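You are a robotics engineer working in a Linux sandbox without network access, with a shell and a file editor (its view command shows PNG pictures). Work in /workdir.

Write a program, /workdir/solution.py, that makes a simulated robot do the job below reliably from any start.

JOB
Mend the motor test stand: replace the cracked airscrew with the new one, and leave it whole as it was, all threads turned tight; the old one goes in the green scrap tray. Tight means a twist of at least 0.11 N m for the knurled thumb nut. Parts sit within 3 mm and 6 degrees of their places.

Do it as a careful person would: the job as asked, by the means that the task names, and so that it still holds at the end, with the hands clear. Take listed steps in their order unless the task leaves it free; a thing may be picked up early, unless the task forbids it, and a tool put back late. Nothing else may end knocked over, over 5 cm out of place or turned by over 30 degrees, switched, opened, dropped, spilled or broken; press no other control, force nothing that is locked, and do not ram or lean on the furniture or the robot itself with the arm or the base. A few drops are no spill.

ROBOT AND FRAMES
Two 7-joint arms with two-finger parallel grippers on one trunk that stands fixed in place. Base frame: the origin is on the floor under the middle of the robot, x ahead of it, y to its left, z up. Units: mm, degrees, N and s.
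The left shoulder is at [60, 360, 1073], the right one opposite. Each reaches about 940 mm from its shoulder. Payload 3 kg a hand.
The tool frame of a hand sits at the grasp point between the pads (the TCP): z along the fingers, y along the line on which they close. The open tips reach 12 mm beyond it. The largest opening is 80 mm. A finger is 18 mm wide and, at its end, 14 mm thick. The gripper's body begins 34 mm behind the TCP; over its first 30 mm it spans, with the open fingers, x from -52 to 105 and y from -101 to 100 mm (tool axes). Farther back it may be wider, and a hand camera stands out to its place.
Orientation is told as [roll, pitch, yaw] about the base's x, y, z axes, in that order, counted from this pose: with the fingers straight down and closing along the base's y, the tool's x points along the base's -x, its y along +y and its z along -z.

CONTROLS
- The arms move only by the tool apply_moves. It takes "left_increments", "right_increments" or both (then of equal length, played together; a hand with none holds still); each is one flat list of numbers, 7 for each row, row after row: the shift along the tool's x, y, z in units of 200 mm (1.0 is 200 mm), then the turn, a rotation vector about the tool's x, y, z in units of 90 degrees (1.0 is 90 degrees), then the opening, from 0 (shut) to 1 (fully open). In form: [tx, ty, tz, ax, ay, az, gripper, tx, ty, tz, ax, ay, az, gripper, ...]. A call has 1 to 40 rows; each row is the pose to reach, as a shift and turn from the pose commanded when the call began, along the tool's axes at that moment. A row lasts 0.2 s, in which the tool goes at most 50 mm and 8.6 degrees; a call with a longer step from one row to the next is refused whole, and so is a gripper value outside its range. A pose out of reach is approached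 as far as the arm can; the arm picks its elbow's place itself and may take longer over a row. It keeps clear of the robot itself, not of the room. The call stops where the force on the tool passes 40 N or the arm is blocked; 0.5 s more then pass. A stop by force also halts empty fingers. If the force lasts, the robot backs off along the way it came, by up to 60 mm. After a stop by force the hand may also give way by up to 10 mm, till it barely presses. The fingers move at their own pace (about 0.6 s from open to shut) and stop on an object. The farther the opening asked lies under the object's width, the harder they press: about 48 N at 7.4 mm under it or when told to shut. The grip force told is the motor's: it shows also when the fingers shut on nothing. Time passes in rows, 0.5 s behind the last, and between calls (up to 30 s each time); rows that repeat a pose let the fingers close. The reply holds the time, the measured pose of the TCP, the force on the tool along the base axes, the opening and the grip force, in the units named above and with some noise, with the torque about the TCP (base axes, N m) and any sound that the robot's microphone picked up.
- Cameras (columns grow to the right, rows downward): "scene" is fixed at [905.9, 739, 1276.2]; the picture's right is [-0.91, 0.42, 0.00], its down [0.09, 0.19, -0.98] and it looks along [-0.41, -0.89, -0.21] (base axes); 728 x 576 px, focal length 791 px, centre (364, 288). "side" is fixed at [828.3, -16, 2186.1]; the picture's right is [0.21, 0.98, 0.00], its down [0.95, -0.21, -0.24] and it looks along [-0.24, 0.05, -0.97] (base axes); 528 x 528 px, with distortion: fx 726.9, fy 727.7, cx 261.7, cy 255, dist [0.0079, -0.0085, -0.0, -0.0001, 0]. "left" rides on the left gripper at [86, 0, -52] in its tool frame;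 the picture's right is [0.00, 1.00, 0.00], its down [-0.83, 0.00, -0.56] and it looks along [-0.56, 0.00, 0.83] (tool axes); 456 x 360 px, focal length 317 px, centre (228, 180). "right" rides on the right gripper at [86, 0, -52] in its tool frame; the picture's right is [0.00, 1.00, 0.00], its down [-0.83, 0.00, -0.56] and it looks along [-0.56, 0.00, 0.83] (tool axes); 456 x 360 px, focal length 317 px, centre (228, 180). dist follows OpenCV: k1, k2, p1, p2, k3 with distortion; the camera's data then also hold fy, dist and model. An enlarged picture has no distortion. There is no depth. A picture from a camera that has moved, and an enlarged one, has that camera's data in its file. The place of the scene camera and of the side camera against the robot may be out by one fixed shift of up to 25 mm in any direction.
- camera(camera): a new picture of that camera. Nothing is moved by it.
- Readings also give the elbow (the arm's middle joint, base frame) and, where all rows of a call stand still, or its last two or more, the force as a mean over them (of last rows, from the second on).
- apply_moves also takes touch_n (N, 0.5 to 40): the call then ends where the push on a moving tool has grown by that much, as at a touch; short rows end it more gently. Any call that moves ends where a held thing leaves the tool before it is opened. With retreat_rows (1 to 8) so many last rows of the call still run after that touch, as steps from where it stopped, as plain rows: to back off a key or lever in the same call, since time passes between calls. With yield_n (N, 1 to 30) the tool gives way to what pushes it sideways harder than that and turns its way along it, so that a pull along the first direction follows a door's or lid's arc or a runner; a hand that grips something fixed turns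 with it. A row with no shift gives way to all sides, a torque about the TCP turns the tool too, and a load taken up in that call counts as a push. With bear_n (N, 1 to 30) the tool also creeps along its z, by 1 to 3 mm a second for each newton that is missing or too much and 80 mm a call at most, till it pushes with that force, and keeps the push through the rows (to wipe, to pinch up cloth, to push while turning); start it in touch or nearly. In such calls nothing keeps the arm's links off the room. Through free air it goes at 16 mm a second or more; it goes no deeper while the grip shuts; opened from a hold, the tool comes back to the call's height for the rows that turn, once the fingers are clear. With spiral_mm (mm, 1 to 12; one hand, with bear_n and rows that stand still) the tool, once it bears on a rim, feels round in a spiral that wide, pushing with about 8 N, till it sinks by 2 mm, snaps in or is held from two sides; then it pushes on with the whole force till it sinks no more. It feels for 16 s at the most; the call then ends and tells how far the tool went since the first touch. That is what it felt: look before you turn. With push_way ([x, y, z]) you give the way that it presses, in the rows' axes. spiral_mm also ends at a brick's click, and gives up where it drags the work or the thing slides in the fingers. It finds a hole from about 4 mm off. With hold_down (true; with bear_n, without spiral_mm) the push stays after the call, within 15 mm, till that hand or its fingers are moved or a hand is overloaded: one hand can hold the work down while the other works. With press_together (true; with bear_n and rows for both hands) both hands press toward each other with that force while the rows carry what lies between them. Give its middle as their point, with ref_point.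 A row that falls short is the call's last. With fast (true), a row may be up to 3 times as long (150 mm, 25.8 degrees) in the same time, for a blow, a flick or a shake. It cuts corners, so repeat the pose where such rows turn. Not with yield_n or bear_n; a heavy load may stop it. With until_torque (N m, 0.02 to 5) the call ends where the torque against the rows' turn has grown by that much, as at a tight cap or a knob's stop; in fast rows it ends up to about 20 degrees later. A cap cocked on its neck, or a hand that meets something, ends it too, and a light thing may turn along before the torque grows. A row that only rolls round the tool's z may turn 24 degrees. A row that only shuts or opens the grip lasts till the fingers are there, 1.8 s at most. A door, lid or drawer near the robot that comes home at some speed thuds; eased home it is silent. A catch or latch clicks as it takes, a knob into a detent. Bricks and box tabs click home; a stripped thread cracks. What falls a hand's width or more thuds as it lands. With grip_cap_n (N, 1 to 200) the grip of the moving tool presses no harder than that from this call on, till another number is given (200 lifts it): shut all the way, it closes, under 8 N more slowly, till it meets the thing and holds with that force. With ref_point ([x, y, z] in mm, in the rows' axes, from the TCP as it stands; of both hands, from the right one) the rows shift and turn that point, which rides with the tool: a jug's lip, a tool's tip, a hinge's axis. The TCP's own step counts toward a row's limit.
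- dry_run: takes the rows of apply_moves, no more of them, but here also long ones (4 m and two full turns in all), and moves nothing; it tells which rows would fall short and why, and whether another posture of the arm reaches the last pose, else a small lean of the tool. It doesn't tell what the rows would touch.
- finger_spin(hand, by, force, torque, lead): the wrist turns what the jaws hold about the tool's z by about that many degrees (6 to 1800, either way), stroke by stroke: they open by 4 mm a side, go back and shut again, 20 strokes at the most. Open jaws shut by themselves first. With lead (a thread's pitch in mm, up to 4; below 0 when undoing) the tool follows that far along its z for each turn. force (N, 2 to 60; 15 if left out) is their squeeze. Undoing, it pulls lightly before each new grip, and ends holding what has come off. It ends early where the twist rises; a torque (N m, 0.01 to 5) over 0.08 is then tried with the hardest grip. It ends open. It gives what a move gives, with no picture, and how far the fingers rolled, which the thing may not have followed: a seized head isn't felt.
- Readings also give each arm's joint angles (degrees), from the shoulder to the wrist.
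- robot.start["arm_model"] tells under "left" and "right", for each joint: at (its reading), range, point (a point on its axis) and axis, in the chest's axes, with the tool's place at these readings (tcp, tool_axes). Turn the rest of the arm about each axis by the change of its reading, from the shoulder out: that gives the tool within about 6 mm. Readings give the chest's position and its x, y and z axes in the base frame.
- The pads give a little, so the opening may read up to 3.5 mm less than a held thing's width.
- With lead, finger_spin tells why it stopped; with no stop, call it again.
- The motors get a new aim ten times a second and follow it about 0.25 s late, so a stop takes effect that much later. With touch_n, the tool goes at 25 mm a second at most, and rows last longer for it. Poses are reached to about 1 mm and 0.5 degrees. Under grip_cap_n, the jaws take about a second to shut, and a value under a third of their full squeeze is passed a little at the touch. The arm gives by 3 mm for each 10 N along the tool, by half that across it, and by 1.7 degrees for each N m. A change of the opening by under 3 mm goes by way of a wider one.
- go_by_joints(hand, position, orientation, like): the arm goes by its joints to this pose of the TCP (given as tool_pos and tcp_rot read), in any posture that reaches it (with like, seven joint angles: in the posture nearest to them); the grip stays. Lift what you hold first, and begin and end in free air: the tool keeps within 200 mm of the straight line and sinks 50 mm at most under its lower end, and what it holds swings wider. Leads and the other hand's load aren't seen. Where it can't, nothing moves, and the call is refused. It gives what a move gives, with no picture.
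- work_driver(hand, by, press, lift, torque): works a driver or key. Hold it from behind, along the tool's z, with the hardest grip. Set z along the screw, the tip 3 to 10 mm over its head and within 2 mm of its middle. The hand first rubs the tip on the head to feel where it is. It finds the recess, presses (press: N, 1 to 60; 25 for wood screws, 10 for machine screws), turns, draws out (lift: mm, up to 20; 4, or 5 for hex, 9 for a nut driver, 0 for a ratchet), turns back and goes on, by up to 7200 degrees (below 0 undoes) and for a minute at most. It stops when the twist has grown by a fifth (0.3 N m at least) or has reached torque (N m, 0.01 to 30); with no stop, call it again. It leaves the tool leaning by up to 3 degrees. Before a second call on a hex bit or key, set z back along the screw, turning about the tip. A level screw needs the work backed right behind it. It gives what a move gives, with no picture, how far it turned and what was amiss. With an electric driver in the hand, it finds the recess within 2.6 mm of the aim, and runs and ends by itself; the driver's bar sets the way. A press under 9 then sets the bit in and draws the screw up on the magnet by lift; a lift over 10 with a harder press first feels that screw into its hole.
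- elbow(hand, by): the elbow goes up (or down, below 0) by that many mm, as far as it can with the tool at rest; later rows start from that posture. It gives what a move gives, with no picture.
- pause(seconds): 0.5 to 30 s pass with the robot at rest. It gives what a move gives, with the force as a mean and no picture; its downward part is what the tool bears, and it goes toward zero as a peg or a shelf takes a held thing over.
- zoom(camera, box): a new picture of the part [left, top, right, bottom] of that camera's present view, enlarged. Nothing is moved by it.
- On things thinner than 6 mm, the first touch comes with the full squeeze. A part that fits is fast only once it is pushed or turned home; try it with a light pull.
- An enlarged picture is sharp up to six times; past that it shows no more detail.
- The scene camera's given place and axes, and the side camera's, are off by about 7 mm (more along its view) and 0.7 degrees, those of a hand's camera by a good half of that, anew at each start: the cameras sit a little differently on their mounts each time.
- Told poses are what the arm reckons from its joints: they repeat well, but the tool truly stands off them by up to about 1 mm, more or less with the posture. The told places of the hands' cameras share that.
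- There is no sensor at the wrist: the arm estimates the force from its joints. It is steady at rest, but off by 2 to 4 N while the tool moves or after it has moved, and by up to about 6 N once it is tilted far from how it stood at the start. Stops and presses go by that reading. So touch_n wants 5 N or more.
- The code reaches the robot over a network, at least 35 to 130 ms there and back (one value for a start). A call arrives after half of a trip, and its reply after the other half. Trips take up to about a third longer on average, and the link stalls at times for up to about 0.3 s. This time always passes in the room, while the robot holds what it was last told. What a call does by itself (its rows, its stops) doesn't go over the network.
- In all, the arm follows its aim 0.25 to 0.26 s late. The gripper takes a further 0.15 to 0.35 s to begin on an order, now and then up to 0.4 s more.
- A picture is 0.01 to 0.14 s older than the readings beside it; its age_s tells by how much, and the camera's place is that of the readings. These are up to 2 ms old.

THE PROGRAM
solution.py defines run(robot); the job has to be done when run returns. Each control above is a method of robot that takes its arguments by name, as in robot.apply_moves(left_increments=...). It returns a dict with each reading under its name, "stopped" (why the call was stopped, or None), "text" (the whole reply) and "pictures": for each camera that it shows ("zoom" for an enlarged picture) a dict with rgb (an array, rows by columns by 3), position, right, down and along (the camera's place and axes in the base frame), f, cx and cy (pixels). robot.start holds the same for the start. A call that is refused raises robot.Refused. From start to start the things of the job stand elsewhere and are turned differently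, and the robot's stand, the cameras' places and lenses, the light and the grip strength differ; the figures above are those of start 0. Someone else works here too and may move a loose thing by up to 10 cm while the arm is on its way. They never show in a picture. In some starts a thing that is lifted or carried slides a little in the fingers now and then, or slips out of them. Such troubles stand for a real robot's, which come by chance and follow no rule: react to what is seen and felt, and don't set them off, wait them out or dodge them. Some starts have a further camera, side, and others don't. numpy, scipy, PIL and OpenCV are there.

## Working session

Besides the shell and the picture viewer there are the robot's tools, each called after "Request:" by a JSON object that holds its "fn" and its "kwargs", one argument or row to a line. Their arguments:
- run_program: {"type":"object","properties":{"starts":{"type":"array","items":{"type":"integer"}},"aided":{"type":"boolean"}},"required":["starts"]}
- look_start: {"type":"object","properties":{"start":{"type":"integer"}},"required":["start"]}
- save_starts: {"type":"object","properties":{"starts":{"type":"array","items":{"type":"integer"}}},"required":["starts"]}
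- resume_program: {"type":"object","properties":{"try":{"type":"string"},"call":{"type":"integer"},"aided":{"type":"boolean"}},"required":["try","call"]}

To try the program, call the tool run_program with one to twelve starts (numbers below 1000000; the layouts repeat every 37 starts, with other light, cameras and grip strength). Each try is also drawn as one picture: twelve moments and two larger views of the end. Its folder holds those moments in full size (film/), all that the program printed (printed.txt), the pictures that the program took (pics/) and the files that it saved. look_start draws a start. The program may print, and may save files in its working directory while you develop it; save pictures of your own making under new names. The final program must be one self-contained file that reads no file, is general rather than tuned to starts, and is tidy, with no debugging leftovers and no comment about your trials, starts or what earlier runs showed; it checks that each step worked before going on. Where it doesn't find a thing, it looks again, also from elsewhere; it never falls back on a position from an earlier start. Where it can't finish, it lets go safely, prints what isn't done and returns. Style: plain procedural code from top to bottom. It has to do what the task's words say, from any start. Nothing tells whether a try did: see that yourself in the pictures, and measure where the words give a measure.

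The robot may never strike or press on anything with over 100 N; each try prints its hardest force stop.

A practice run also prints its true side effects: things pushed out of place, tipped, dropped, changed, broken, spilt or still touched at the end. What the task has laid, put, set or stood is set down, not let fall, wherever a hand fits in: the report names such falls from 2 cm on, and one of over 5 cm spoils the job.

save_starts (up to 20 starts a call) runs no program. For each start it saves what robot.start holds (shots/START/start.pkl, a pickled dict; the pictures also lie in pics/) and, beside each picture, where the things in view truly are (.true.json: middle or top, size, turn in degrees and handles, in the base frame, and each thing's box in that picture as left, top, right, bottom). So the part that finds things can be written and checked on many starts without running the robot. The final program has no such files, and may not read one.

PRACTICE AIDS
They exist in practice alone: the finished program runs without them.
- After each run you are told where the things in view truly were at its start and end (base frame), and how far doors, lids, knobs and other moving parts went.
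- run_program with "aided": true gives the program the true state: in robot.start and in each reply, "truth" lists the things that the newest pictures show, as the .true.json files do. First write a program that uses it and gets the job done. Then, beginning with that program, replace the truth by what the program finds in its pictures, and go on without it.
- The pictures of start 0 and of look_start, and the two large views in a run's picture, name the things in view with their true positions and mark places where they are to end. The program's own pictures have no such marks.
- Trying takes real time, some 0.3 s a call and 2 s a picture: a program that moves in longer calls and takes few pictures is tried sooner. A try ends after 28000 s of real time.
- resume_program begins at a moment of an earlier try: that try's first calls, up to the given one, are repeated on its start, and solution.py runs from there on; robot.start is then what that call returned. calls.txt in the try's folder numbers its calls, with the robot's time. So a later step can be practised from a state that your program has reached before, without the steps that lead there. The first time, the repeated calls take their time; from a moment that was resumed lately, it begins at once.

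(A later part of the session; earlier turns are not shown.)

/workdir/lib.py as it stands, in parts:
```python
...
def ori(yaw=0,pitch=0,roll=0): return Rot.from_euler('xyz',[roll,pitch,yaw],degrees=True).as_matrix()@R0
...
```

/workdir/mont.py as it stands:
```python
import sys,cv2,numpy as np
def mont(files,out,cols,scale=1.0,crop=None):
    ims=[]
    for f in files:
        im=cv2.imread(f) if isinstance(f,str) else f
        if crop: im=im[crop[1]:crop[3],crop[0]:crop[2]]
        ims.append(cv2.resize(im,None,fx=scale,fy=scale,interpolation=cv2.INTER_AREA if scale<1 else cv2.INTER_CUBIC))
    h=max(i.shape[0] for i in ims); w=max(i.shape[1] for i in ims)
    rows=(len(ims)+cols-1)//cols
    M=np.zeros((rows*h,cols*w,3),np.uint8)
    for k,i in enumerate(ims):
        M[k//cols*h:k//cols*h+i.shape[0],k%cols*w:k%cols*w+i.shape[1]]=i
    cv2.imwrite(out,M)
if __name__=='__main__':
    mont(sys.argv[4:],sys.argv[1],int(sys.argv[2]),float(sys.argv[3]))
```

Request:
{"fn": "run_program", "kwargs": {
  "starts": [0,15,8],
  "aided": true
}}

```text
start 0: the program ran to its end; ended at 231 s after 43 calls; force stops 0; side effects: none; picture: runs/009_start0/film.png
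truly, at the start (base frame, mm): new airscrew middle [600.0, 20.0, 890.0], turned 0.0 degrees; spinner middle [610.0, 155.0, 998.0], turned -90.0 degrees; cracked airscrew middle [610.0, 155.0, 971.0], turned -65.0 degrees; green scrap tray top [697.0, -78.0, 872.0], turned -90.0 degrees; scrap tray middle [697.0, -78.0, 880.0], turned -90.0 degrees; speed controller board middle [790.0, 340.0, 882.0], turned -90.0 degrees; brass wool ball middle [770.0, 160.0, 888.0], turned -90.0 degrees
truly, at the end (base frame, mm): new airscrew middle [600.0, 20.0, 890.0], turned 0.0 degrees; knurled thumb nut middle [610.0, 295.0, 875.0], turned 116.0 degrees; spinner middle [665.0, 270.0, 886.0], turned -90.0 degrees; cracked airscrew middle [610.0, 155.0, 971.0], turned -65.0 degrees; green scrap tray top [697.0, -78.0, 872.0], turned -90.0 degrees; stick cell middle [535.0, 360.0, 906.0], turned -90.0 degrees; speed controller board middle [790.0, 340.0, 882.0], turned -90.0 degrees; brass wool ball middle [770.0, 160.0, 888.0], turned -90.0 degrees; solder reel middle [850.0, 245.0, 880.0], turned -90.0 degrees; nut driver middle [755.0, 470.0, 877.0], turned 180.0 degrees; soldering iron stand middle [835.0, 160.0, 889.0], turned -90.0 degrees; soldering iron middle [849.0, 160.0, 907.0], turned -90.0 degrees; temperature dial middle [961.0, 306.0, 948.0], turned to 0.0 degrees (shut 0.0, open 240.0); soldering station switch middle [961.0, 354.0, 944.0], turned to -12.0 degrees (shut -12.0, open 12.0); soldering station middle [980.0, 320.0, 904.0], turned -90.0 degrees; scrap tray middle [697.0, -78.0, 880.0], turned -90.0 degrees
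truly, parts that move: temperature dial turns from 0 (shut) to 240 (open) degrees: 0 at the start, 0 to 0 on the way, 0 at the end; fan rotor turns from 0 (shut) to 360 (open) degrees: 0 at the start, 0 to 0 on the way, 0 at the end; soldering station switch turns from -12 (shut) to 12 (open) degrees: -12 at the start, -12 to -12 on the way, -12 at the end; fume fan switch turns from -12 (shut) to 12 (open) degrees: -12 at the start, -12 to -12 on the way, -12 at the end
.2 -3.6] dyaw 30 tilt 0
mv l 29.8 [665.3, 270.5, 927.6] [0.2, -0.3, -119.9] F [0.2, -1.4, 0.0] o 44.9 g 0.1  
PUT spinner (array([665., 270., 886.]), -90.0, 0)
mv l 31.6 [665.1, 270.3, 1034.5] [-0.2, -0.3, -119.9] F [0.3, -1.3, 0.1] o 44.9 g 0.1  
mv l 33.6 [610.0, 155.6, 1040.0] [-0.2, 0.0, -64.9] F [0.2, -0.9, 0.1] o 36.7 g 0.1  
mv l 35.6 [609.8, 154.9, 991.2] [-0.1, 0.0, -65.0] F [-0.2, -1.1, 2.4] o 36.7 g 0.0  
spin l 73.2 [610.3, 154.5, 992.7] [-0.4, -0.3, -65.1] F [-0.3, -1.4, 0.0] o 30.5 g 0.0 ['fingers rolled: -360.0', 'strokes: 4'] 
mv l 76.0 [609.9, 155.1, 991.3] [0.0, 0.0, -140.0] F [-0.4, -2.1, -0.5] o 31.4 g 0.1  
spin l 129.1 [610.4, 155.3, 994.0] [-0.2, 0.3, 41.2] F [-0.5, -1.3, 1.1] o 29.8 g 0.0 ['fingers rolled: -720.0', 'strokes: 5'] 
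mv l 132.0 [610.6, 155.1, 994.0] [-0.1, -0.1, -49.8] F [1.3, -0.4, 0.5] o 31.7 g 0.1  
mv l 135.2 [610.5, 154.9, 993.2] [-0.1, 0.2, -140.1] F [-0.9, -1.6, -0.8] o 31.7 g 0.0  
spin l 188.2 [610.4, 155.3, 996.1] [0.0, 0.4, 41.1] F [-0.8, -1.1, 1.7] o 29.8 g 0.1 ['fingers rolled: -720.0', 'strokes: 5'] 
mv l 191.2 [610.6, 155.2, 995.2] [-0.1, 0.0, -49.5] F [-0.4, -1.1, 1.3] o 31.7 g 0.1  
mv l 194.3 [610.7, 154.8, 995.2] [-0.1, 0.0, -140.0] F [1.0, -2.5, 0.3] o 31.7 g 0.1  
spin l 218.1 [610.3, 155.1, 1001.3] [0.0, -0.1, 80.6] F [0.1, -2.0, 0.3] o 18.7 g 13.6 ['fingers rolled: -400.0', 'strokes: 3', 'stopped: it has come off its thread and is still held'] 
mv l 219.7 [610.0, 155.2, 1022.3] [0.0, -0.1, 80.6] F [1.2, -2.6, 0.1] o 18.7 g 36.7   HELD knurled off [ 0.2 -0.   6.3] dyaw -145 tilt 0
mv l 220.4 [610.0, 155.2, 1034.9] [0.1, -0.1, 80.6] F [0.2, -0.9, -0.8] o 18.7 g 37.3   HELD knurled off [ 0.2 -0.   5.9] dyaw -145 tilt 0
mv l 223.4 [609.6, 225.3, 1035.2] [0.0, -0.1, -9.3] F [1.1, -3.2, -0.3] o 18.7 g 37.7   HELD knurled off [-0.4 -0.2  6.2] dyaw -144 tilt 0
mv l 226.4 [609.3, 294.7, 1035.4] [0.0, 0.0, -99.7] F [0.6, -1.8, 0.0] o 18.7 g 37.2   HELD knurled off [ 0.2 -0.3  6.4] dyaw -144 tilt 0
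mv l 228.2 [609.8, 295.1, 914.2] [-0.2, 0.0, -100.1] F [1.1, -1.2, 0.2] o 0.0 g 2.5 ['heard: thud', 'stopped in row 6 (left hand): the held thing left the tool; the commanded pose is now the measured one']  HELD knurled off [-0.1  0.4 39.2] dyaw -144 tilt 0
mv l 231.2 [609.6, 295.1, 954.5] [-0.1, 0.0, -100.1] F [0.5, -1.0, 1.3] o 0.0 g 2.7   HELD knurled off [-0.   0.6 79.5] dyaw -144 tilt 0
LOST knurled thumb nut (array([610., 295., 875.]), 116.0, 0)
EXC Exception('lost knurled thumb nut')
REAL 264.3049726486206

start 15: the program ran to its end; ended at 583 s after 148 calls; force stops 2, the hardest at 46 N; side effects: none; picture: runs/009_start15/film.png
truly, at the start (base frame, mm): new airscrew middle [750.0, -80.0, 890.0], turned 0.0 degrees; spinner middle [760.0, 55.0, 998.0], turned -90.0 degrees; cracked airscrew middle [760.0, 55.0, 971.0], turned -65.0 degrees; green scrap tray top [740.0, -187.0, 872.0], turned -88.0 degrees; stick cell middle [685.0, 260.0, 906.0], turned -90.0 degrees; stick cell middle [685.0, 292.0, 906.0], turned 0.0 degrees; stick cell middle [685.0, 324.0, 906.0], turned -90.0 degrees; stick cell middle [685.0, 356.0, 906.0], turned 90.0 degrees; stick cell middle [685.0, 388.0, 906.0], turned 0.0 degrees
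truly, at the end (base frame, mm): new airscrew middle [760.0, 55.0, 971.0], turned 114.0 degrees; spinner middle [760.0, 55.0, 998.0], turned -90.0 degrees; cracked airscrew middle [738.0, -185.0, 877.0], turned -178.0 degrees; green scrap tray top [740.0, -187.0, 872.0], turned -88.0 degrees; stick cell middle [685.0, 420.0, 906.0], turned -90.0 degrees; stick cell middle [685.0, 388.0, 906.0], turned 0.0 degrees; field pack plug middle [685.0, 456.0, 900.0], turned -90.0 degrees; stick cell middle [685.0, 356.0, 906.0], turned 90.0 degrees; balance plug middle [685.0, 490.0, 897.0], turned -90.0 degrees; stick cell middle [685.0, 324.0, 906.0], turned -90.0 degrees; balance lead middle [686.0, 538.0, 894.0]; stick cell middle [685.0, 292.0, 906.0], turned 0.0 degrees; field pack lead middle [718.0, 486.0, 903.0]; stick cell middle [685.0, 260.0, 906.0], turned -90.0 degrees
truly, parts that move: top steel drawer cabinet drawer slides from 0 (shut) to 315 (open) mm: 0 at the start, 0 to 0 on the way, 0 at the end
, 170.1, 1035.6] [0.1, -0.2, -120.3] F [-0.7, 0.7, 0.7] o 49.6 g 0.1 ['stops so far: 1, the hardest at 46 N'] 
mv l 558.3 [813.7, 170.5, 932.6] [0.1, 0.0, -120.1] F [-1.4, 0.4, 2.3] o 49.6 g 0.0 ['stops so far: 1, the hardest at 46 N'] 
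mv l 560.2 [814.0, 170.3, 880.9] [0.1, 0.0, -120.1] F [-1.5, 0.2, 0.8] o 49.6 g 0.0 ['stops so far: 1, the hardest at 46 N'] 
mv l 562.2 [814.1, 170.4, 881.0] [0.1, 0.0, -120.1] F [-1.5, 0.3, 0.7] o 26.7 g 39.4 ['stops so far: 1, the hardest at 46 N'] 
mv l 563.9 [813.6, 170.5, 906.0] [0.1, 0.0, -120.1] F [1.1, 0.6, -0.2] o 26.7 g 39.3 ['stops so far: 1, the hardest at 46 N']  HELD spinner off [-0.7 -0.3 -6. ] dyaw 30 tilt 0
mv l 566.0 [813.9, 169.9, 1034.9] [0.1, 0.0, -120.1] F [-0.4, -1.0, 0.6] o 26.7 g 39.3 ['stops so far: 1, the hardest at 46 N']  HELD spinner off [-0.4 -0.8 -6.1] dyaw 30 tilt 0
mv l 567.5 [760.0, 55.4, 1034.4] [0.1, 0.1, -120.0] F [0.0, -0.2, 0.3] o 26.7 g 39.5 ['stops so far: 1, the hardest at 46 N']  HELD spinner off [-0.3  0.2 -5.6] dyaw 30 tilt 0
mv l 568.3 [759.8, 55.0, 1015.4] [0.1, 0.0, -120.1] F [-1.1, 0.0, 0.8] o 26.7 g 39.1 ['stops so far: 1, the hardest at 46 N']  HELD spinner off [-0.4 -0.7 -5.6] dyaw 30 tilt 0
mv l 571.8 [760.3, 55.0, 991.6] [0.0, 0.0, -120.1] F [0.6, 0.4, 1.1] o 26.7 g 39.7 ['heard: snap', 'stops so far: 1, the hardest at 46 N', 'stopped in row 13 (left hand): the force on the tool changed by as much as was asked; the commanded pose now l']  HELD spinner off [-0.2 -0.3 -6.4] dyaw 30 tilt 0
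mv l 573.8 [760.3, 55.1, 991.6] [0.3, 0.1, -120.1] F [-3.5, 2.3, 15.3] o 26.7 g 39.4 ['stops so far: 1, the hardest at 46 N']  HELD spinner off [-0.2 -0.2 -6.4] dyaw 30 tilt 0
mv l 575.9 [760.3, 55.1, 991.6] [0.2, 0.0, -120.1] F [-5.9, 2.7, 22.5] o 26.7 g 39.3 ['stops so far: 1, the hardest at 46 N']  HELD spinner off [-0.2 -0.2 -6.4] dyaw 30 tilt 0
mv l 577.5 [759.7, 56.0, 982.2] [-0.3, 0.1, -120.1] F [-1.4, 1.2, 2.7] o 49.6 g 0.1 ['stops so far: 2, the hardest at 46 N', 'stopped in row 3 (left hand): the force on the tool passed its limit at 40 N (the readings are from after the ']  HELD spinner off [ -0.7   0.7 -15.8] dyaw 30 tilt 0
mv l 578.9 [759.7, 54.3, 1059.9] [-0.2, 0.1, -120.2] F [-0.7, -1.1, 0.3] o 49.6 g 0.1 ['stops so far: 2, the hardest at 46 N'] 
SPIN (array([760.,  55., 998.]), -90.0, 0) (array([760.,  55., 971.]), 114.0, 0)
mv l 582.9 [430.1, 429.8, 1119.2] [-0.1, 0.1, 0.2] F [0.5, -0.3, 1.1] o 49.6 g 0.1 ['stops so far: 2, the hardest at 46 N'] 
REAL 642.0755219459534

start 8: the program ran to its end; ended at 241 s after 50 calls; force stops 4, the hardest at 51 N; side effects: test cracked is still touched; picture: runs/009_start8/film.png
truly, at the start (base frame, mm): new airscrew middle [750.0, 20.0, 890.0], turned 0.0 degrees; spinner middle [760.0, 155.0, 998.0], turned -90.0 degrees; cracked airscrew middle [760.0, 155.0, 971.0], turned -65.0 degrees; green scrap tray top [846.0, -54.0, 872.0], turned -89.0 degrees; stick cell middle [685.0, 360.0, 906.0], turned -90.0 degrees; stick cell middle [685.0, 392.0, 906.0], turned 0.0 degrees; stick cell middle [685.0, 424.0, 906.0], turned -90.0 degrees; stick cell middle [685.0, 456.0, 906.0], turned 90.0 degrees
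truly, at the end (base frame, mm): new airscrew middle [750.0, 20.0, 890.0], turned 0.0 degrees; knurled thumb nut middle [760.0, 295.0, 875.0], turned 115.0 degrees; spinner middle [815.0, 270.0, 886.0], turned -90.0 degrees; cracked airscrew middle [760.0, 155.0, 975.0], turned -50.0 degrees; green scrap tray top [846.0, -54.0, 872.0], turned -89.0 degrees; stick cell middle [685.0, 360.0, 906.0], turned -90.0 degrees; stick cell middle [685.0, 392.0, 906.0], turned 0.0 degrees; brass wool ball middle [920.0, 160.0, 888.0], turned -90.0 degrees; stick cell middle [685.0, 424.0, 906.0], turned -90.0 degrees; speed controller board middle [940.0, 340.0, 882.0], turned -90.0 degrees; stick cell middle [685.0, 456.0, 906.0], turned 90.0 degrees; solder reel middle [1000.0, 245.0, 880.0], turned -90.0 degrees; stick cell middle [685.0, 488.0, 906.0], turned 0.0 degrees; soldering iron stand middle [985.0, 160.0, 889.0], turned -90.0 degrees; soldering iron middle [999.0, 160.0, 907.0], turned -90.0 degrees; stick cell middle [685.0, 520.0, 906.0], turned -90.0 degrees
5.1, 1000.6] [-0.1, 0.2, 90.7] F [-0.4, -0.2, -1.7] o 18.6 g 15.0 ['fingers rolled: -410.0', 'strokes: 3', 'stopped: it has come off its thread and is still held'] 
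mv l 221.4 [760.1, 155.0, 1020.8] [-0.1, 0.2, 90.7] F [-0.2, -0.9, -1.1] o 18.6 g 44.3   HELD knurled off [-0.   0.1  5.8] dyaw -145 tilt 0
mv l 222.2 [759.6, 155.1, 1035.4] [-0.1, 0.2, 90.7] F [-0.4, -0.8, -2.5] o 18.6 g 44.3   HELD knurled off [ 0.1 -0.4  5.4] dyaw -145 tilt 0
mv l 225.2 [760.0, 224.7, 1035.6] [-0.1, 0.2, -4.5] F [-0.2, -1.0, -0.4] o 18.6 g 44.0   HELD knurled off [0.  0.3 5.6] dyaw -144 tilt 0
mv l 228.2 [760.3, 294.6, 1035.1] [0.1, 0.0, -99.9] F [1.1, -0.4, 0.0] o 18.6 g 44.4   HELD knurled off [ 1.3 -0.5  6.1] dyaw -144 tilt 0
mv l 230.0 [760.3, 294.5, 898.8] [0.1, 0.1, -99.8] F [-0.8, -0.3, 0.4] o 18.6 g 44.4   HELD knurled off [ 1.4 -0.6  5.8] dyaw -144 tilt 0
mv l 232.5 [759.9, 294.4, 880.8] [0.0, 0.1, -99.8] F [0.1, -0.7, 1.5] o 18.6 g 44.1 ['stopped in row 8 (left hand): the force on the tool changed by as much as was asked; the commanded pose now li']  HELD knurled off [ 0.6 -0.   5.8] dyaw -144 tilt 0
mv l 233.7 [759.9, 294.4, 880.8] [0.1, 0.1, -100.3] F [0.1, -0.3, 1.7] o 32.7 g 0.1   HELD knurled off [ 0.6 -0.   5.8] dyaw -145 tilt 0
mv l 234.9 [760.0, 295.1, 925.8] [0.1, 0.0, -100.2] F [-0.1, -0.3, -0.5] o 32.7 g 0.0  
PUT knurled thumb nut (array([760., 295., 875.]), 115.0, 0)
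mv l 236.8 [749.2, 237.5, 985.0] [0.1, 1.1, -72.0] F [-2.7, 0.3, -4.5] o 32.7 g 1.4 ['stops so far: 1, the hardest at 50 N', 'stopped in row 5 (left hand): the force on the tool passed its limit at 50 N (the readings are from after the '] 
HAND left 799.1117062868324 663.2914312622127 800.4872247394514 755.5939953754012
mv l 239.0 [745.7, 236.0, 988.0] [0.5, 1.3, -71.4] F [-2.4, 1.3, -5.5] o 32.7 g 0.9 ['stops so far: 2, the hardest at 51 N', 'stopped in row 3 (left hand): the force on the tool passed its limit at 51 N (the readings are from after the '] 
mv l 240.0 [746.1, 234.4, 988.9] [0.6, 2.2, -69.5] F [-4.3, 2.3, -7.7] o 39.9 g 0.6 ['stops so far: 3, the hardest at 51 N', 'stopped in row 3 (left hand): the force on the tool passed its limit at 43 N (the readings are from after the '] 
mv l 241.0 [747.8, 229.5, 989.6] [0.9, 2.9, -69.9] F [-3.3, 2.8, -9.6] o 39.9 g 1.3 ['stops so far: 4, the hardest at 51 N', 'stopped in row 3 (left hand): the force on the tool passed its limit at 45 N (the readings are from after the '] 
EXC Exception('tipped cracked airscrew')
REAL 273.5914351940155
```

```bash
cd /workdir; sed -e "s/\['stops so far: [0-9], the hardest at 46 N'\]//" runs/009_start15/printed.txt | cut -c1-260 | sed -n '30,125p'
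```

```text
spin l 219.8 [759.9, 54.8, 1000.9] [-0.2, 0.0, 80.4] F [-0.3, -0.8, 0.2] o 18.9 g 13.5 ['fingers rolled: -400.0', 'strokes: 3', 'stopped: it has come off its thread and is still held'] 
mv l 221.4 [759.4, 54.7, 1021.6] [-0.2, -0.1, 80.4] F [-0.2, 0.0, -0.5] o 18.6 g 40.1   HELD knurled off [-0.4 -0.5  5.6] dyaw -144 tilt 0
mv l 222.2 [759.6, 54.4, 1035.4] [-0.2, -0.1, 80.4] F [0.7, -0.8, 0.0] o 18.6 g 40.0   HELD knurled off [-0.6 -0.3  6.4] dyaw -144 tilt 0
mv l 225.3 [759.9, 124.4, 1035.2] [0.1, 0.0, -9.5] F [-1.3, 0.4, 0.8] o 18.6 g 39.7   HELD knurled off [0.  0.6 6.2] dyaw -144 tilt 0
mv l 228.3 [759.5, 195.1, 1035.8] [0.1, 0.1, -99.7] F [-0.8, -0.9, -0.1] o 18.6 g 39.7   HELD knurled off [-0.2 -0.5  5.8] dyaw -144 tilt 0
mv l 230.1 [760.0, 194.5, 899.1] [0.1, 0.2, -100.2] F [-1.0, 0.3, 0.3] o 18.6 g 39.8   HELD knurled off [ 0.5 -0.1  6.1] dyaw -144 tilt 0
mv l 232.6 [760.0, 194.8, 880.9] [0.0, 0.2, -100.2] F [-0.8, -1.1, 0.8] o 18.6 g 39.5 ['stopped in row 8 (left hand): the force on the tool changed by as much as was asked; the commanded pose now li']  HELD knurled off [ 0.2 -0.   5.9] dyaw -144 tilt 0
mv l 233.8 [760.0, 194.7, 880.8] [0.0, 0.2, -100.2] F [-0.8, -1.0, 0.5] o 31.6 g 0.1   HELD knurled off [ 0.3 -0.1  5.8] dyaw -144 tilt 0
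mv l 235.0 [759.8, 195.4, 925.5] [-0.2, -0.2, -100.2] F [-0.4, -0.1, -1.4] o 31.6 g 0.0  
PUT knurled thumb nut (array([760., 195., 875.]), 116.0, 0)
mv l 237.7 [751.8, 148.3, 982.5] [-0.3, 1.0, -75.1] F [-2.6, 5.2, -0.5] o 31.6 g 0.9 ['stops so far: 1, the hardest at 46 N', 'stopped in row 5 (left hand): the force on the tool passed its limit at 46 N (the readings are from after the '] 
HAND left 745.1886430455056 696.378711753088 784.8270038021743 613.821275710366
mv l 239.1 [751.2, 147.3, 1036.0] [-0.1, 0.0, -74.9] F [-0.1, -0.5, 1.0] o 31.6 g 0.1  
mv l 240.5 [759.3, 54.0, 1035.2] [0.0, 0.0, -63.0] F [0.5, 0.1, 0.2] o 39.4 g 0.2  
mv l 241.3 [759.4, 54.6, 1033.0] [0.0, 0.0, -63.0] F [0.3, 0.6, 0.1] o 39.4 g 0.1  
MOVED cracked airscrew [760.  55. 973.] -63.0 8 -> [760.  55. 971.] -61.0 0
mv l 242.2 [759.2, 54.3, 1031.1] [0.0, 0.0, -61.0] F [-0.1, 0.0, 0.2] o 39.4 g 0.0  
mv l 244.1 [759.7, 54.7, 979.8] [0.0, 0.0, -61.0] F [-0.2, -0.1, 0.6] o 39.4 g 0.0  
mv l 246.1 [759.7, 54.6, 979.4] [0.0, 0.0, -61.0] F [-0.3, -0.2, 0.3] o 18.0 g 36.0  
mv l 247.9 [759.5, 53.5, 1007.2] [0.0, -0.1, -61.0] F [0.1, 0.6, -1.2] o 18.0 g 35.5   HELD cracked off [0.2 0.7 7.2] dyaw 0 tilt 0
mv l 249.0 [759.8, 54.1, 1035.2] [0.0, 0.0, -61.0] F [0.3, -0.5, -2.4] o 18.0 g 35.5   HELD cracked off [-0.2  0.1  7.2] dyaw 0 tilt 0
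mv l 250.9 [644.7, -20.6, 1035.2] [0.1, 0.0, -104.6] F [-0.5, -0.4, 0.7] o 18.0 g 35.7   HELD cracked off [0.7 0.1 7.2] dyaw 1 tilt 0
mv l 252.7 [644.7, -21.0, 898.6] [0.2, -0.2, -104.7] F [-0.4, -0.2, 0.5] o 18.0 g 35.9   HELD cracked off [0.1 0.3 7.6] dyaw 1 tilt 0
mv l 255.2 [645.3, -21.2, 880.6] [0.1, -0.1, -104.7] F [0.6, -0.5, 0.8] o 18.0 g 35.9 ['stops so far: 1, the hardest at 46 N', 'stopped in row 8 (left hand): the force on the tool changed by as much as was asked; the commanded pose now li']  HELD cracked off [
mv l 256.4 [644.7, -20.9, 880.7] [0.1, -0.1, -104.7] F [0.4, -0.8, 0.1] o 32.2 g 0.1   HELD cracked off [ 0.7 -0.9  7.7] dyaw 1 tilt 0
mv l 257.6 [644.6, -20.8, 925.4] [-0.2, 0.1, -104.8] F [0.3, -1.1, -0.5] o 32.2 g 0.0  
PUT cracked airscrew (array([644., -20., 873.]), -104.0, 0)
mv l 259.4 [645.1, -21.3, 1035.9] [-0.2, 0.1, -104.8] F [0.5, 0.6, -0.9] o 32.2 g 0.0  
mv l 263.3 [431.0, 430.5, 1121.7] [0.0, 0.1, -0.2] F [-0.9, -0.9, 0.4] o 32.2 g 0.1  
mv r 266.9 [642.6, -18.7, 1035.5] [0.0, 0.0, 76.3] F [0.7, -1.4, -0.1] o 40.0 g 0.0  
mv r 268.5 [641.9, -19.0, 934.2] [-0.1, -0.1, 76.2] F [1.4, -0.1, 0.4] o 40.0 g 0.0  
mv r 270.4 [642.3, -18.8, 882.0] [0.0, -0.1, 76.2] F [1.1, 0.2, -1.3] o 40.0 g 0.0  
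mv r 272.4 [642.3, -18.8, 882.1] [0.0, -0.1, 76.2] F [1.4, -0.3, -0.7] o 18.0 g 36.0  
mv r 274.1 [642.3, -18.6, 907.2] [0.0, -0.1, 76.2] F [1.4, 0.2, -3.0] o 18.0 g 36.2   HELD cracked off [ 1.2 -1.   9.2] dyaw 180 tilt 0
mv r 276.1 [641.6, -18.9, 1036.0] [0.0, -0.1, 76.1] F [0.9, 0.0, -2.1] o 18.0 g 36.0   HELD cracked off [ 1.  -0.7  9. ] dyaw 180 tilt 0
mv r 278.7 [679.2, -185.6, 1036.0] [-0.1, -0.2, 0.3] F [0.9, 0.0, 0.3] o 18.0 g 35.6   HELD cracked off [1.2 0.6 9. ] dyaw 180 tilt 0
mv r 279.8 [738.9, -185.8, 1035.9] [0.0, 0.2, 2.3] F [-0.5, -0.6, -1.1] o 18.0 g 35.9   HELD cracked off [ 0.9 -0.2  8.9] dyaw 180 tilt 0
mv r 281.6 [739.1, -185.6, 903.3] [0.1, 0.1, 2.4] F [0.9, -1.1, -0.8] o 18.0 g 36.3   HELD cracked off [1.1 0.6 8.3] dyaw 180 tilt 0
mv r 284.1 [739.8, -185.6, 886.2] [0.1, 0.0, 2.3] F [2.1, -0.6, 0.4] o 18.0 g 36.0 ['stops so far: 1, the hardest at 46 N', 'stopped in row 8 (right hand): the force on the tool changed by as much as was asked; the commanded pose now l']  HELD cracked off [ 0.
mv r 285.3 [739.4, -185.6, 886.2] [0.1, 0.0, 2.3] F [0.6, -0.6, -0.1] o 30.1 g 0.1   HELD cracked off [1.4 0.6 9.2] dyaw 180 tilt 0
mv r 286.6 [738.6, -185.8, 931.4] [0.0, 0.0, 2.3] F [1.2, 1.2, 0.0] o 30.1 g 0.1  
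PUT cracked airscrew (array([ 738., -185.,  877.]), -178.0, 0)
TRAY [ 740. -187.  880.] -88.0 (array([ 740., -187.,  880.]), -88.0, 0)
mv r 288.6 [739.0, -185.7, 1034.4] [0.0, 0.0, 2.3] F [1.7, 0.8, -0.5] o 30.1 g 0.1  
mv r 290.0 [749.0, -79.9, 1034.7] [-0.2, 0.1, 0.0] F [0.7, -0.9, -0.8] o 40.0 g 0.1  
mv r 291.6 [749.5, -79.8, 949.1] [0.0, 0.1, 0.2] F [0.9, -0.8, 0.1] o 40.0 g 0.1  
mv r 293.5 [749.4, -79.9, 897.2] [0.0, 0.1, 0.2] F [2.2, -0.5, 0.5] o 40.0 g 0.1  
mv r 295.6 [749.3, -79.8, 897.2] [0.0, 0.1, 0.1] F [2.3, 0.0, 0.3] o 18.0 g 36.2  
mv r 297.2 [749.3, -79.6, 923.3] [-0.1, 0.1, 0.1] F [0.0, -0.7, -0.5] o 18.0 g 35.6   HELD new air off [-0.7  0.6  6.3] dyaw -0 tilt 0
mv r 299.2 [749.2, -80.0, 1034.6] [-0.1, 0.1, 0.0] F [1.2, 0.4, -1.8] o 18.0 g 36.3   HELD new air off [0.2 1.  6.6] dyaw 0 tilt 0
mv r 301.9 [644.0, -19.6, 1034.3] [0.0, 0.0, 74.7] F [1.4, -0.6, -1.6] o 18.0 g 35.7   HELD new air off [-0.6  0.2  7.3] dyaw -1 tilt 0
mv r 303.8 [644.5, -19.6, 898.2] [-0.1, -0.1, 74.7] F [1.4, 0.0, -0.2] o 18.0 g 36.5   HELD new air off [-0.7 -0.3  7.2] dyaw -1 tilt 0
mv r 306.3 [644.5, -19.4, 880.5] [0.0, 0.0, 74.7] F [1.8, -0.1, -1.9] o 18.0 g 36.1 ['stops so far: 1, the hardest at 46 N', 'stopped in row 8 (right hand): the force on the tool changed by as much as was asked; the commanded pose now l']  HELD new air off [-0
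mv r 307.9 [644.6, -19.5, 880.5] [0.0, -0.1, 74.7] F [1.7, 0.2, -2.1] o 31.9 g 0.1   HELD new air off [-0.6 -0.3  7.5] dyaw -1 tilt 0
mv r 309.1 [644.2, -19.7, 925.0] [0.0, 0.0, 74.7] F [2.5, -0.1, 0.2] o 31.9 g 0.0  
PUT new airscrew (array([645., -19., 873.]), 74.0, 0)
mv r 310.9 [643.9, -19.5, 1034.8] [0.0, 0.0, 74.6] F [0.7, 0.7, -1.4] o 31.9 g 0.2  
mv r 315.1 [431.8, -430.1, 1119.8] [0.1, -0.3, 0.1] F [1.9, -1.2, -0.4] o 31.9 g 0.1  
mv l 319.0 [643.6, -19.9, 1034.9] [-0.3, 0.0, -106.5] F [0.2, -0.5, 1.0] o 40.0 g 0.0  
mv l 320.6 [643.3, -20.6, 932.9] [-0.3, 0.0, -106.4] F [0.6, -1.2, 0.5] o 40.0 g 0.1  
mv l 322.6 [643.0, -19.5, 881.2] [-0.3, -0.1, -106.4] F [-0.5, -1.8, 1.5] o 40.0 g 0.2  
mv l 324.6 [643.0, -19.4, 881.2] [-0.3, -0.1, -106.4] F [-0.5, -1.6, 1.6] o 18.0 g 35.8  
mv l 326.2 [642.8, -19.1, 906.0] [-0.3, -0.1, -106.4] F [-0.3, -0.5, 0.0] o 18.0 g 35.4   HELD new air off [ 1.1 -0.1  8. ] dyaw -180 tilt 0
mv l 328.2 [643.4, -19.2, 1034.6] [-0.3, -0.1, -106.3] F [0.8, -0.5, -0.1] o 18.0 g 35.7   HELD new air off [1.3 0.3 7.6] dyaw -180 tilt 0
mv l 330.2 [758.1, 53.5, 1034.9] [-0.2, 0.2, -65.5] F [-0.1, -0.1, 0.4] o 18.0 g 35.8   HELD new air off [0.5 0.1 7.9] dyaw -180 tilt 0
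mv l 331.0 [758.3, 53.7, 1010.4] [-0.2, 0.1, -65.5] F [-0.3, -0.4, 1.0] o 18.0 g 36.0   HELD new air off [1.3 0.3 7.4] dyaw -180 tilt 0
mv l 333.4 [758.9, 53.8, 1000.2] [-0.2, 0.2, -65.5] F [0.7, 0.3, 1.5] o 18.0 g 35.0 ['stops so far: 1, the hardest at 46 N', 'stopped in row 8 (left hand): the force on the tool changed by as much as was asked; the commanded pose now li']  HELD new air off [1.
mv l 339.1 [760.6, 53.4, 979.2] [-0.2, 0.2, -65.6] F [-1.4, 1.3, 2.7] o 18.0 g 35.1 ['the left tool went since the first touch: [1.0, -0.2, 0.0]', 'stops so far: 1, the hardest at 46 N', 'stopped in row 5 (left hand): it sank and bears again, or is held from t
mv l 340.4 [762.0, 53.5, 978.5] [-0.2, 0.2, -65.5] F [-0.3, -0.1, 1.8] o 35.0 g 0.0   HELD new air off [ 1.8 -0.3  7.5] dyaw -180 tilt 0
mv l 341.8 [761.3, 55.0, 1038.9] [-0.2, 0.0, -65.5] F [0.1, -0.1, 0.8] o 35.0 g 0.1  
NEW (array([761.,  55., 971.]), 115.0, 0)
mv l 343.6 [760.4, 194.6, 1035.0] [0.2, -0.1, -100.4] F [-0.8, -0.9, 0.8] o 40.0 g 0.1  
mv l 345.2 [760.4, 195.2, 932.9] [0.2, 0.0, -100.1] F [0.0, -0.7, 1.6] o 40.0 g 0.1  
mv l 347.1 [760.8, 195.0, 880.4] [0.2, 0.0, -100.1] F [-0.4, 0.1, 1.3] o 40.0 g 0.0  
mv l 349.1 [760.8, 195.0, 880.3] [0.2, 0.0, -100.1] F [-0.2, 0.1, 1.5] o 18.6 g 35.9  
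mv l 350.8 [760.8, 195.0, 906.3] [0.2, -0.1, -100.1] F [0.9, -0.7, -0.9] o 18.6 g 35.8   HELD knurled off [0.  0.2 5.3] dyaw -144 tilt 0
mv l 352.8 [760.7, 195.2, 1034.0] [0.1, -0.1, -100.1] F [0.2, 0.0, 0.0] o 18.6 g 35.4   HELD knurled off [-0.1  0.3  5. ] dyaw -144 tilt 0
mv l 354.5 [760.9, 54.9, 1035.2] [-0.2, 0.1, -65.3] F [0.4, -0.7, 0.9] o 18.6 g 34.9   HELD knurled off [0.  0.2 5.2] dyaw -144 tilt 0
mv l 355.5 [761.1, 55.6, 1009.5] [-0.1, -0.1, -65.0] F [0.8, -0.3, 0.2] o 18.6 g 35.7   HELD knurled off [0.4 0.1 5.5] dyaw -144 tilt 0
mv l 358.0 [759.8, 54.8, 995.4] [-0.1, 0.0, -65.0] F [-0.2, -0.2, 0.6] o 18.6 g 35.3 ['stops so far: 1, the hardest at 46 N', 'stopped in row 9 (left hand): the force on the tool changed by as much as was asked; the commanded pose now li']  HELD knurled off [0
mv l 362.1 [759.8, 54.8, 995.4] [0.0, -0.2, -65.0] F [-1.9, 0.6, 0.7] o 18.6 g 35.6 ['the left tool went since the first touch: [0.0, 0.0, 0.0]', 'stops so far: 1, the hardest at 46 N', 'stopped in row 5 (left hand): it sank and bears again, or is held from tw
spin l 424.4 [760.0, 54.5, 994.3] [-0.4, -0.1, -66.7] F [-0.2, -0.7, 0.7] o 29.8 g 0.1 ['stops so far: 1, the hardest at 46 N', 'fingers rolled: 900.0', 'strokes: 7']  HELD knurled off [0.5 0.2 6.3] dyaw 37 tilt 0
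mv l 427.8 [759.4, 55.0, 995.1] [-0.1, 0.0, 30.4] F [-0.4, 0.3, 0.4] o 31.9 g 0.0   HELD knurled off [-0.5 -0.3  7.1] dyaw -60 tilt 0
spin l 481.6 [760.5, 54.6, 993.2] [-0.6, 0.4, -151.1] F [-0.3, -0.6, 0.5] o 31.3 g 0.0 ['stops so far: 1, the hardest at 46 N', 'fingers rolled: 900.0', 'strokes: 6']  HELD knurled off [-0.3 -0.5  8.2] dyaw -61 tilt 0
mv l 484.7 [760.2, 55.1, 992.8] [-0.2, -0.1, -60.3] F [0.0, -0.2, 0.6] o 31.3 g 0.0   HELD knurled off [ 0.  -0.2  7.8] dyaw -152 tilt 0
mv l 487.9 [759.8, 55.2, 992.0] [-0.1, 0.1, 30.0] F [-0.3, -0.4, 0.8] o 31.3 g 0.0   HELD knurled off [-0.1 -0.3  7. ] dyaw 118 tilt 0
spin l 553.9 [760.0, 53.8, 991.6] [0.0, -0.1, -99.2] F [-1.3, -0.7, 1.3] o 31.6 g 0.0 ['stops so far: 1, the hardest at 46 N', 'fingers rolled: 849.0', 'strokes: 7', 'stopped: the twist at the wrist rose to the torque asked for']  HELD knurled off [ 1.2 -0.2  
mv l 555.1 [759.7, 55.0, 1039.8] [0.0, -0.1, -99.2] F [-0.4, -0.1, 0.9] o 35.6 g 0.0  
NUT (array([760.,  55., 984.]), 152.0, 0) (array([761.,  55., 971.]), 115.0, 0)
mv l 556.7 [813.6, 170.1, 1035.6] [0.1, -0.2, -120.3] F [-0.7, 0.7, 0.7] o 49.6 g 0.1  
mv l 558.3 [813.7, 170.5, 932.6] [0.1, 0.0, -120.1] F [-1.4, 0.4, 2.3] o 49.6 g 0.0  
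mv l 560.2 [814.0, 170.3, 880.9] [0.1, 0.0, -120.1] F [-1.5, 0.2, 0.8] o 49.6 g 0.0  
mv l 562.2 [814.1, 170.4, 881.0] [0.1, 0.0, -120.1] F [-1.5, 0.3, 0.7] o 26.7 g 39.4  
mv l 563.9 [813.6, 170.5, 906.0] [0.1, 0.0, -120.1] F [1.1, 0.6, -0.2] o 26.7 g 39.3   HELD spinner off [-0.7 -0.3 -6. ] dyaw 30 tilt 0
mv l 566.0 [813.9, 169.9, 1034.9] [0.1, 0.0, -120.1] F [-0.4, -1.0, 0.6] o 26.7 g 39.3   HELD spinner off [-0.4 -0.8 -6.1] dyaw 30 tilt 0
mv l 567.5 [760.0, 55.4, 1034.4] [0.1, 0.1, -120.0] F [0.0, -0.2, 0.3] o 26.7 g 39.5   HELD spinner off [-0.3  0.2 -5.6] dyaw 30 tilt 0
```

```bash
cd /workdir; cat > chk.py <<'E'
import pickle,glob,numpy as np,cv2
from lib import ori
from mont import mont
np.set_printoptions(precision=3,suppress=True,linewidth=200)
ims=[]
for i in range(12):
    s=pickle.load(open(f'shots/{i}/start.pkl','rb'))
    for h in('left','right'):
        c=s['pictures'][h]; ro=s[h+'_tcp_rot']; R=ori(ro[2],ro[1],ro[0]); p=np.array(s[h+'_tool_pos'])
        print(i,h,R.T@(c['position']-p),R.T@c['along'],R.T@c['right'],c['f'],c['cx'],c['cy'],c['rgb'].shape,c.get('dist'))
    ims.append(s['pictures']['left']['rgb'][:,:,::-1])
mont(ims,'v/m.png',4,0.9)
for f in sorted(glob.glob('runs/009_start15/*.pkl')):
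    c=pickle.load(open(f,'rb')); p,R=c['pose']
    print(f,R.T@(c['position']-p),R.T@c['along'],R.T@c['right'])
mont([pickle.load(open(f,'rb'))['rgb'][:,:,::-1] for f in sorted(glob.glob('runs/009_start15/*.pkl'))],'v/m2.png',6,0.7)
E
python3 chk.py
```

```text
0 left [ 87.3   0.7 -53.5] [-0.562 -0.     0.827] [-0.001  1.    -0.   ] 317.0 228.0 180.0 (360, 456, 3) None
0 right [ 86.5   0.2 -51.3] [-0.562  0.001  0.827] [-0.001  1.    -0.002] 317.0 228.0 180.0 (360, 456, 3) None
1 left [ 85.998  -1.05  -54.1  ] [-0.562  0.     0.827] [0.001 1.    0.   ] 317.0 228.0 180.0 (360, 456, 3) None
1 right [ 86.9    -0.252 -51.3  ] [-0.562  0.001  0.827] [0.001 1.    0.   ] 317.0 228.0 180.0 (360, 456, 3) None
2 left [ 87.398   0.705 -53.7  ] [-0.563 -0.001  0.827] [-0.002  1.     0.   ] 317.0 228.0 180.0 (360, 456, 3) None
2 right [ 86.1   0.3 -51.1] [-0.562  0.     0.827] [-0.     1.    -0.001] 317.0 228.0 180.0 (360, 456, 3) None
3 left [ 87.4  -0.2 -53.3] [-0.563 -0.     0.827] [0.    1.    0.001] 317.0 228.0 180.0 (360, 456, 3) None
3 right [ 86.6   0.1 -51.3] [-0.563 -0.     0.827] [0.001 1.    0.001] 317.0 228.0 180.0 (360, 456, 3) None
4 left [ 86.2  -0.9 -53.4] [-0.562 -0.001  0.827] [0.001 1.    0.002] 317.0 228.0 180.0 (360, 456, 3) None
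4 right [ 86.721  -0.29  -51.403] [-0.561 -0.001  0.828] [0.    1.    0.001] 317.0 228.0 180.0 (360, 456, 3) None
5 left [ 86.1  -1.2 -53.7] [-0.564 -0.001  0.826] [-0.     1.     0.001] 317.0 228.0 180.0 (360, 456, 3) None
5 right [ 86.7  -0.2 -51.3] [-0.564 -0.001  0.826] [-0.     1.     0.002] 317.0 228.0 180.0 (360, 456, 3) None
6 left [ 84.7   0.7 -54.4] [-0.562  0.     0.827] [-0.001  1.    -0.001] 317.0 228.0 180.0 (360, 456, 3) None
6 right [ 86.1  -0.4 -50.9] [-0.563  0.001  0.827] [-0.001  1.    -0.002] 317.0 228.0 180.0 (360, 456, 3) None
7 left [ 86.895   0.849 -53.448] [-0.563 -0.     0.826] [-0.  1.  0.] 317.0 228.0 180.0 (360, 456, 3) None
7 right [ 86.4   0.2 -51.3] [-0.562 -0.001  0.827] [-0.001  1.     0.001] 317.0 228.0 180.0 (360, 456, 3) None
8 left [ 85.401   0.251 -53.3  ] [-0.562  0.001  0.827] [ 0.001  1.    -0.001] 317.0 228.0 180.0 (360, 456, 3) None
8 right [ 83.7  -0.2 -47.9] [-0.563  0.001  0.827] [ 0.     1.    -0.001] 317.0 228.0 180.0 (360, 456, 3) None
9 left [ 85.602   1.151 -53.7  ] [-0.563 -0.     0.827] [-0.  1.  0.] 317.0 228.0 180.0 (360, 456, 3) None
9 right [ 86.1   0.2 -51.1] [-0.562 -0.001  0.827] [-0.     1.     0.001] 317.0 228.0 180.0 (360, 456, 3) None
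10 left [ 87.   -1.  -53.4] [-0.562  0.001  0.827] [ 0.     1.    -0.001] 317.0 228.0 180.0 (360, 456, 3) None
10 right [ 86.701   0.177 -51.4  ] [-0.563  0.001  0.827] [ 0.001  1.    -0.001] 317.0 228.0 180.0 (360, 456, 3) None
11 left [ 86.    1.1 -53.4] [-0.563 -0.001  0.827] [-0.001  1.     0.   ] 317.0 228.0 180.0 (360, 456, 3) None
11 right [ 86.1  -0.2 -51.2] [-0.563 -0.001  0.827] [-0.  1.  0.] 317.0 228.0 180.0 (360, 456, 3) None
runs/009_start15/01_over.pkl [ 86.407   0.793 -53.25 ] [-0.561 -0.001  0.828] [0.    1.    0.001]
runs/009_start15/02_cal.pkl [ 85.812   0.661 -51.051] [-0.56   0.003  0.829] [ 0.001  1.    -0.002]
runs/009_start15/03_cal.pkl [ 87.392  -0.322 -53.649] [-0.562  0.     0.827] [0.002 1.    0.001]
runs/009_start15/04_cal.pkl [ 86.197  -1.195 -53.698] [-0.562  0.003  0.827] [ 0.003  1.    -0.001]
runs/009_start15/05_pick_spi.pkl [ 87.097  -0.32  -53.404] [-0.562 -0.     0.827] [0.001 1.    0.001]
runs/009_start15/06_put_spi.pkl [ 87.519  -0.262 -53.   ] [-0.563 -0.001  0.826] [0.001 1.    0.001]
runs/009_start15/07_nut.pkl [ 87.113   0.319 -53.095] [-0.562 -0.003  0.827] [-0.002  1.     0.002]
runs/009_start15/08_put_knu.pkl [ 87.598  -0.293 -52.795] [-0.563 -0.     0.827] [0.001 1.    0.001]
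runs/009_start15/09_over2.pkl [ 87.415  -0.14  -53.283] [-0.563  0.002  0.827] [ 0.003  1.    -0.   ]
runs/009_start15/10_pick_cra.pkl [ 87.431   0.217 -53.1  ] [-0.563  0.     0.827] [0.001 1.    0.   ]
runs/009_start15/11_pick_cra.pkl [ 87.27    0.354 -53.4  ] [-0.563  0.     0.827] [0.001 1.    0.   ]
runs/009_start15/12_put_cra.pkl [ 87.469  -0.273 -52.907] [-0.561  0.     0.827] [0.001 1.    0.001]
runs/009_start15/13_pick_cra.pkl [ 86.233  -0.387 -50.35 ] [-0.562  0.002  0.827] [ 0.001  1.    -0.002]
runs/009_start15/14_tray.pkl [ 86.321  -0.037 -51.702] [-0.562  0.001  0.827] [0.002 1.    0.   ]
runs/009_start15/15_put_cra.pkl [ 85.773  -0.123 -51.151] [-0.561 -0.001  0.828] [-0.     1.     0.001]
runs/009_start15/16_intray.pkl [ 85.867   0.046 -51.4  ] [-0.562  0.001  0.827] [ 0.001  1.    -0.001]
runs/009_start15/17_pick_new.pkl [ 86.091  -0.1   -51.65 ] [-0.563 -0.001  0.827] [-0.     1.     0.001]
runs/009_start15/18_put_new.pkl [ 86.073  -0.438 -51.25 ] [-0.562  0.001  0.827] [ 0.001  1.    -0.001]
runs/009_start15/19_pick_new.pkl [ 87.748  -0.356 -52.999] [-0.564  0.     0.826] [ 0.001  1.    -0.   ]
runs/009_start15/20_inhand_new.pkl [ 87.339   0.562 -53.25 ] [-0.562 -0.     0.827] [0.    1.    0.001]
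runs/009_start15/21_seated.pkl [ 87.635   0.188 -53.801] [-0.562  0.     0.827] [ 0.  1. -0.]
runs/009_start15/22_pick_knu.pkl [ 87.35    0.165 -52.6  ] [-0.563 -0.001  0.826] [0.001 1.    0.001]
runs/009_start15/23_inhand_nut.pkl [ 87.148  -0.016 -53.452] [-0.562  0.001  0.827] [0.001 1.    0.   ]
runs/009_start15/24_tight.pkl [ 87.334   0.022 -53.853] [-0.562 -0.001  0.827] [0.    1.    0.001]
runs/009_start15/25_pick_spi.pkl [ 87.358  -0.15  -53.5  ] [-0.563  0.     0.826] [0.001 1.    0.001]
runs/009_start15/26_inhand_spi.pkl [ 87.207  -0.41  -53.401] [-0.563  0.001  0.827] [ 0.001  1.    -0.   ]
runs/009_start15/27_done.pkl [ 87.774  -0.424 -53.446] [-0.563  0.001  0.827] [ 0.001  1.    -0.   ]
```

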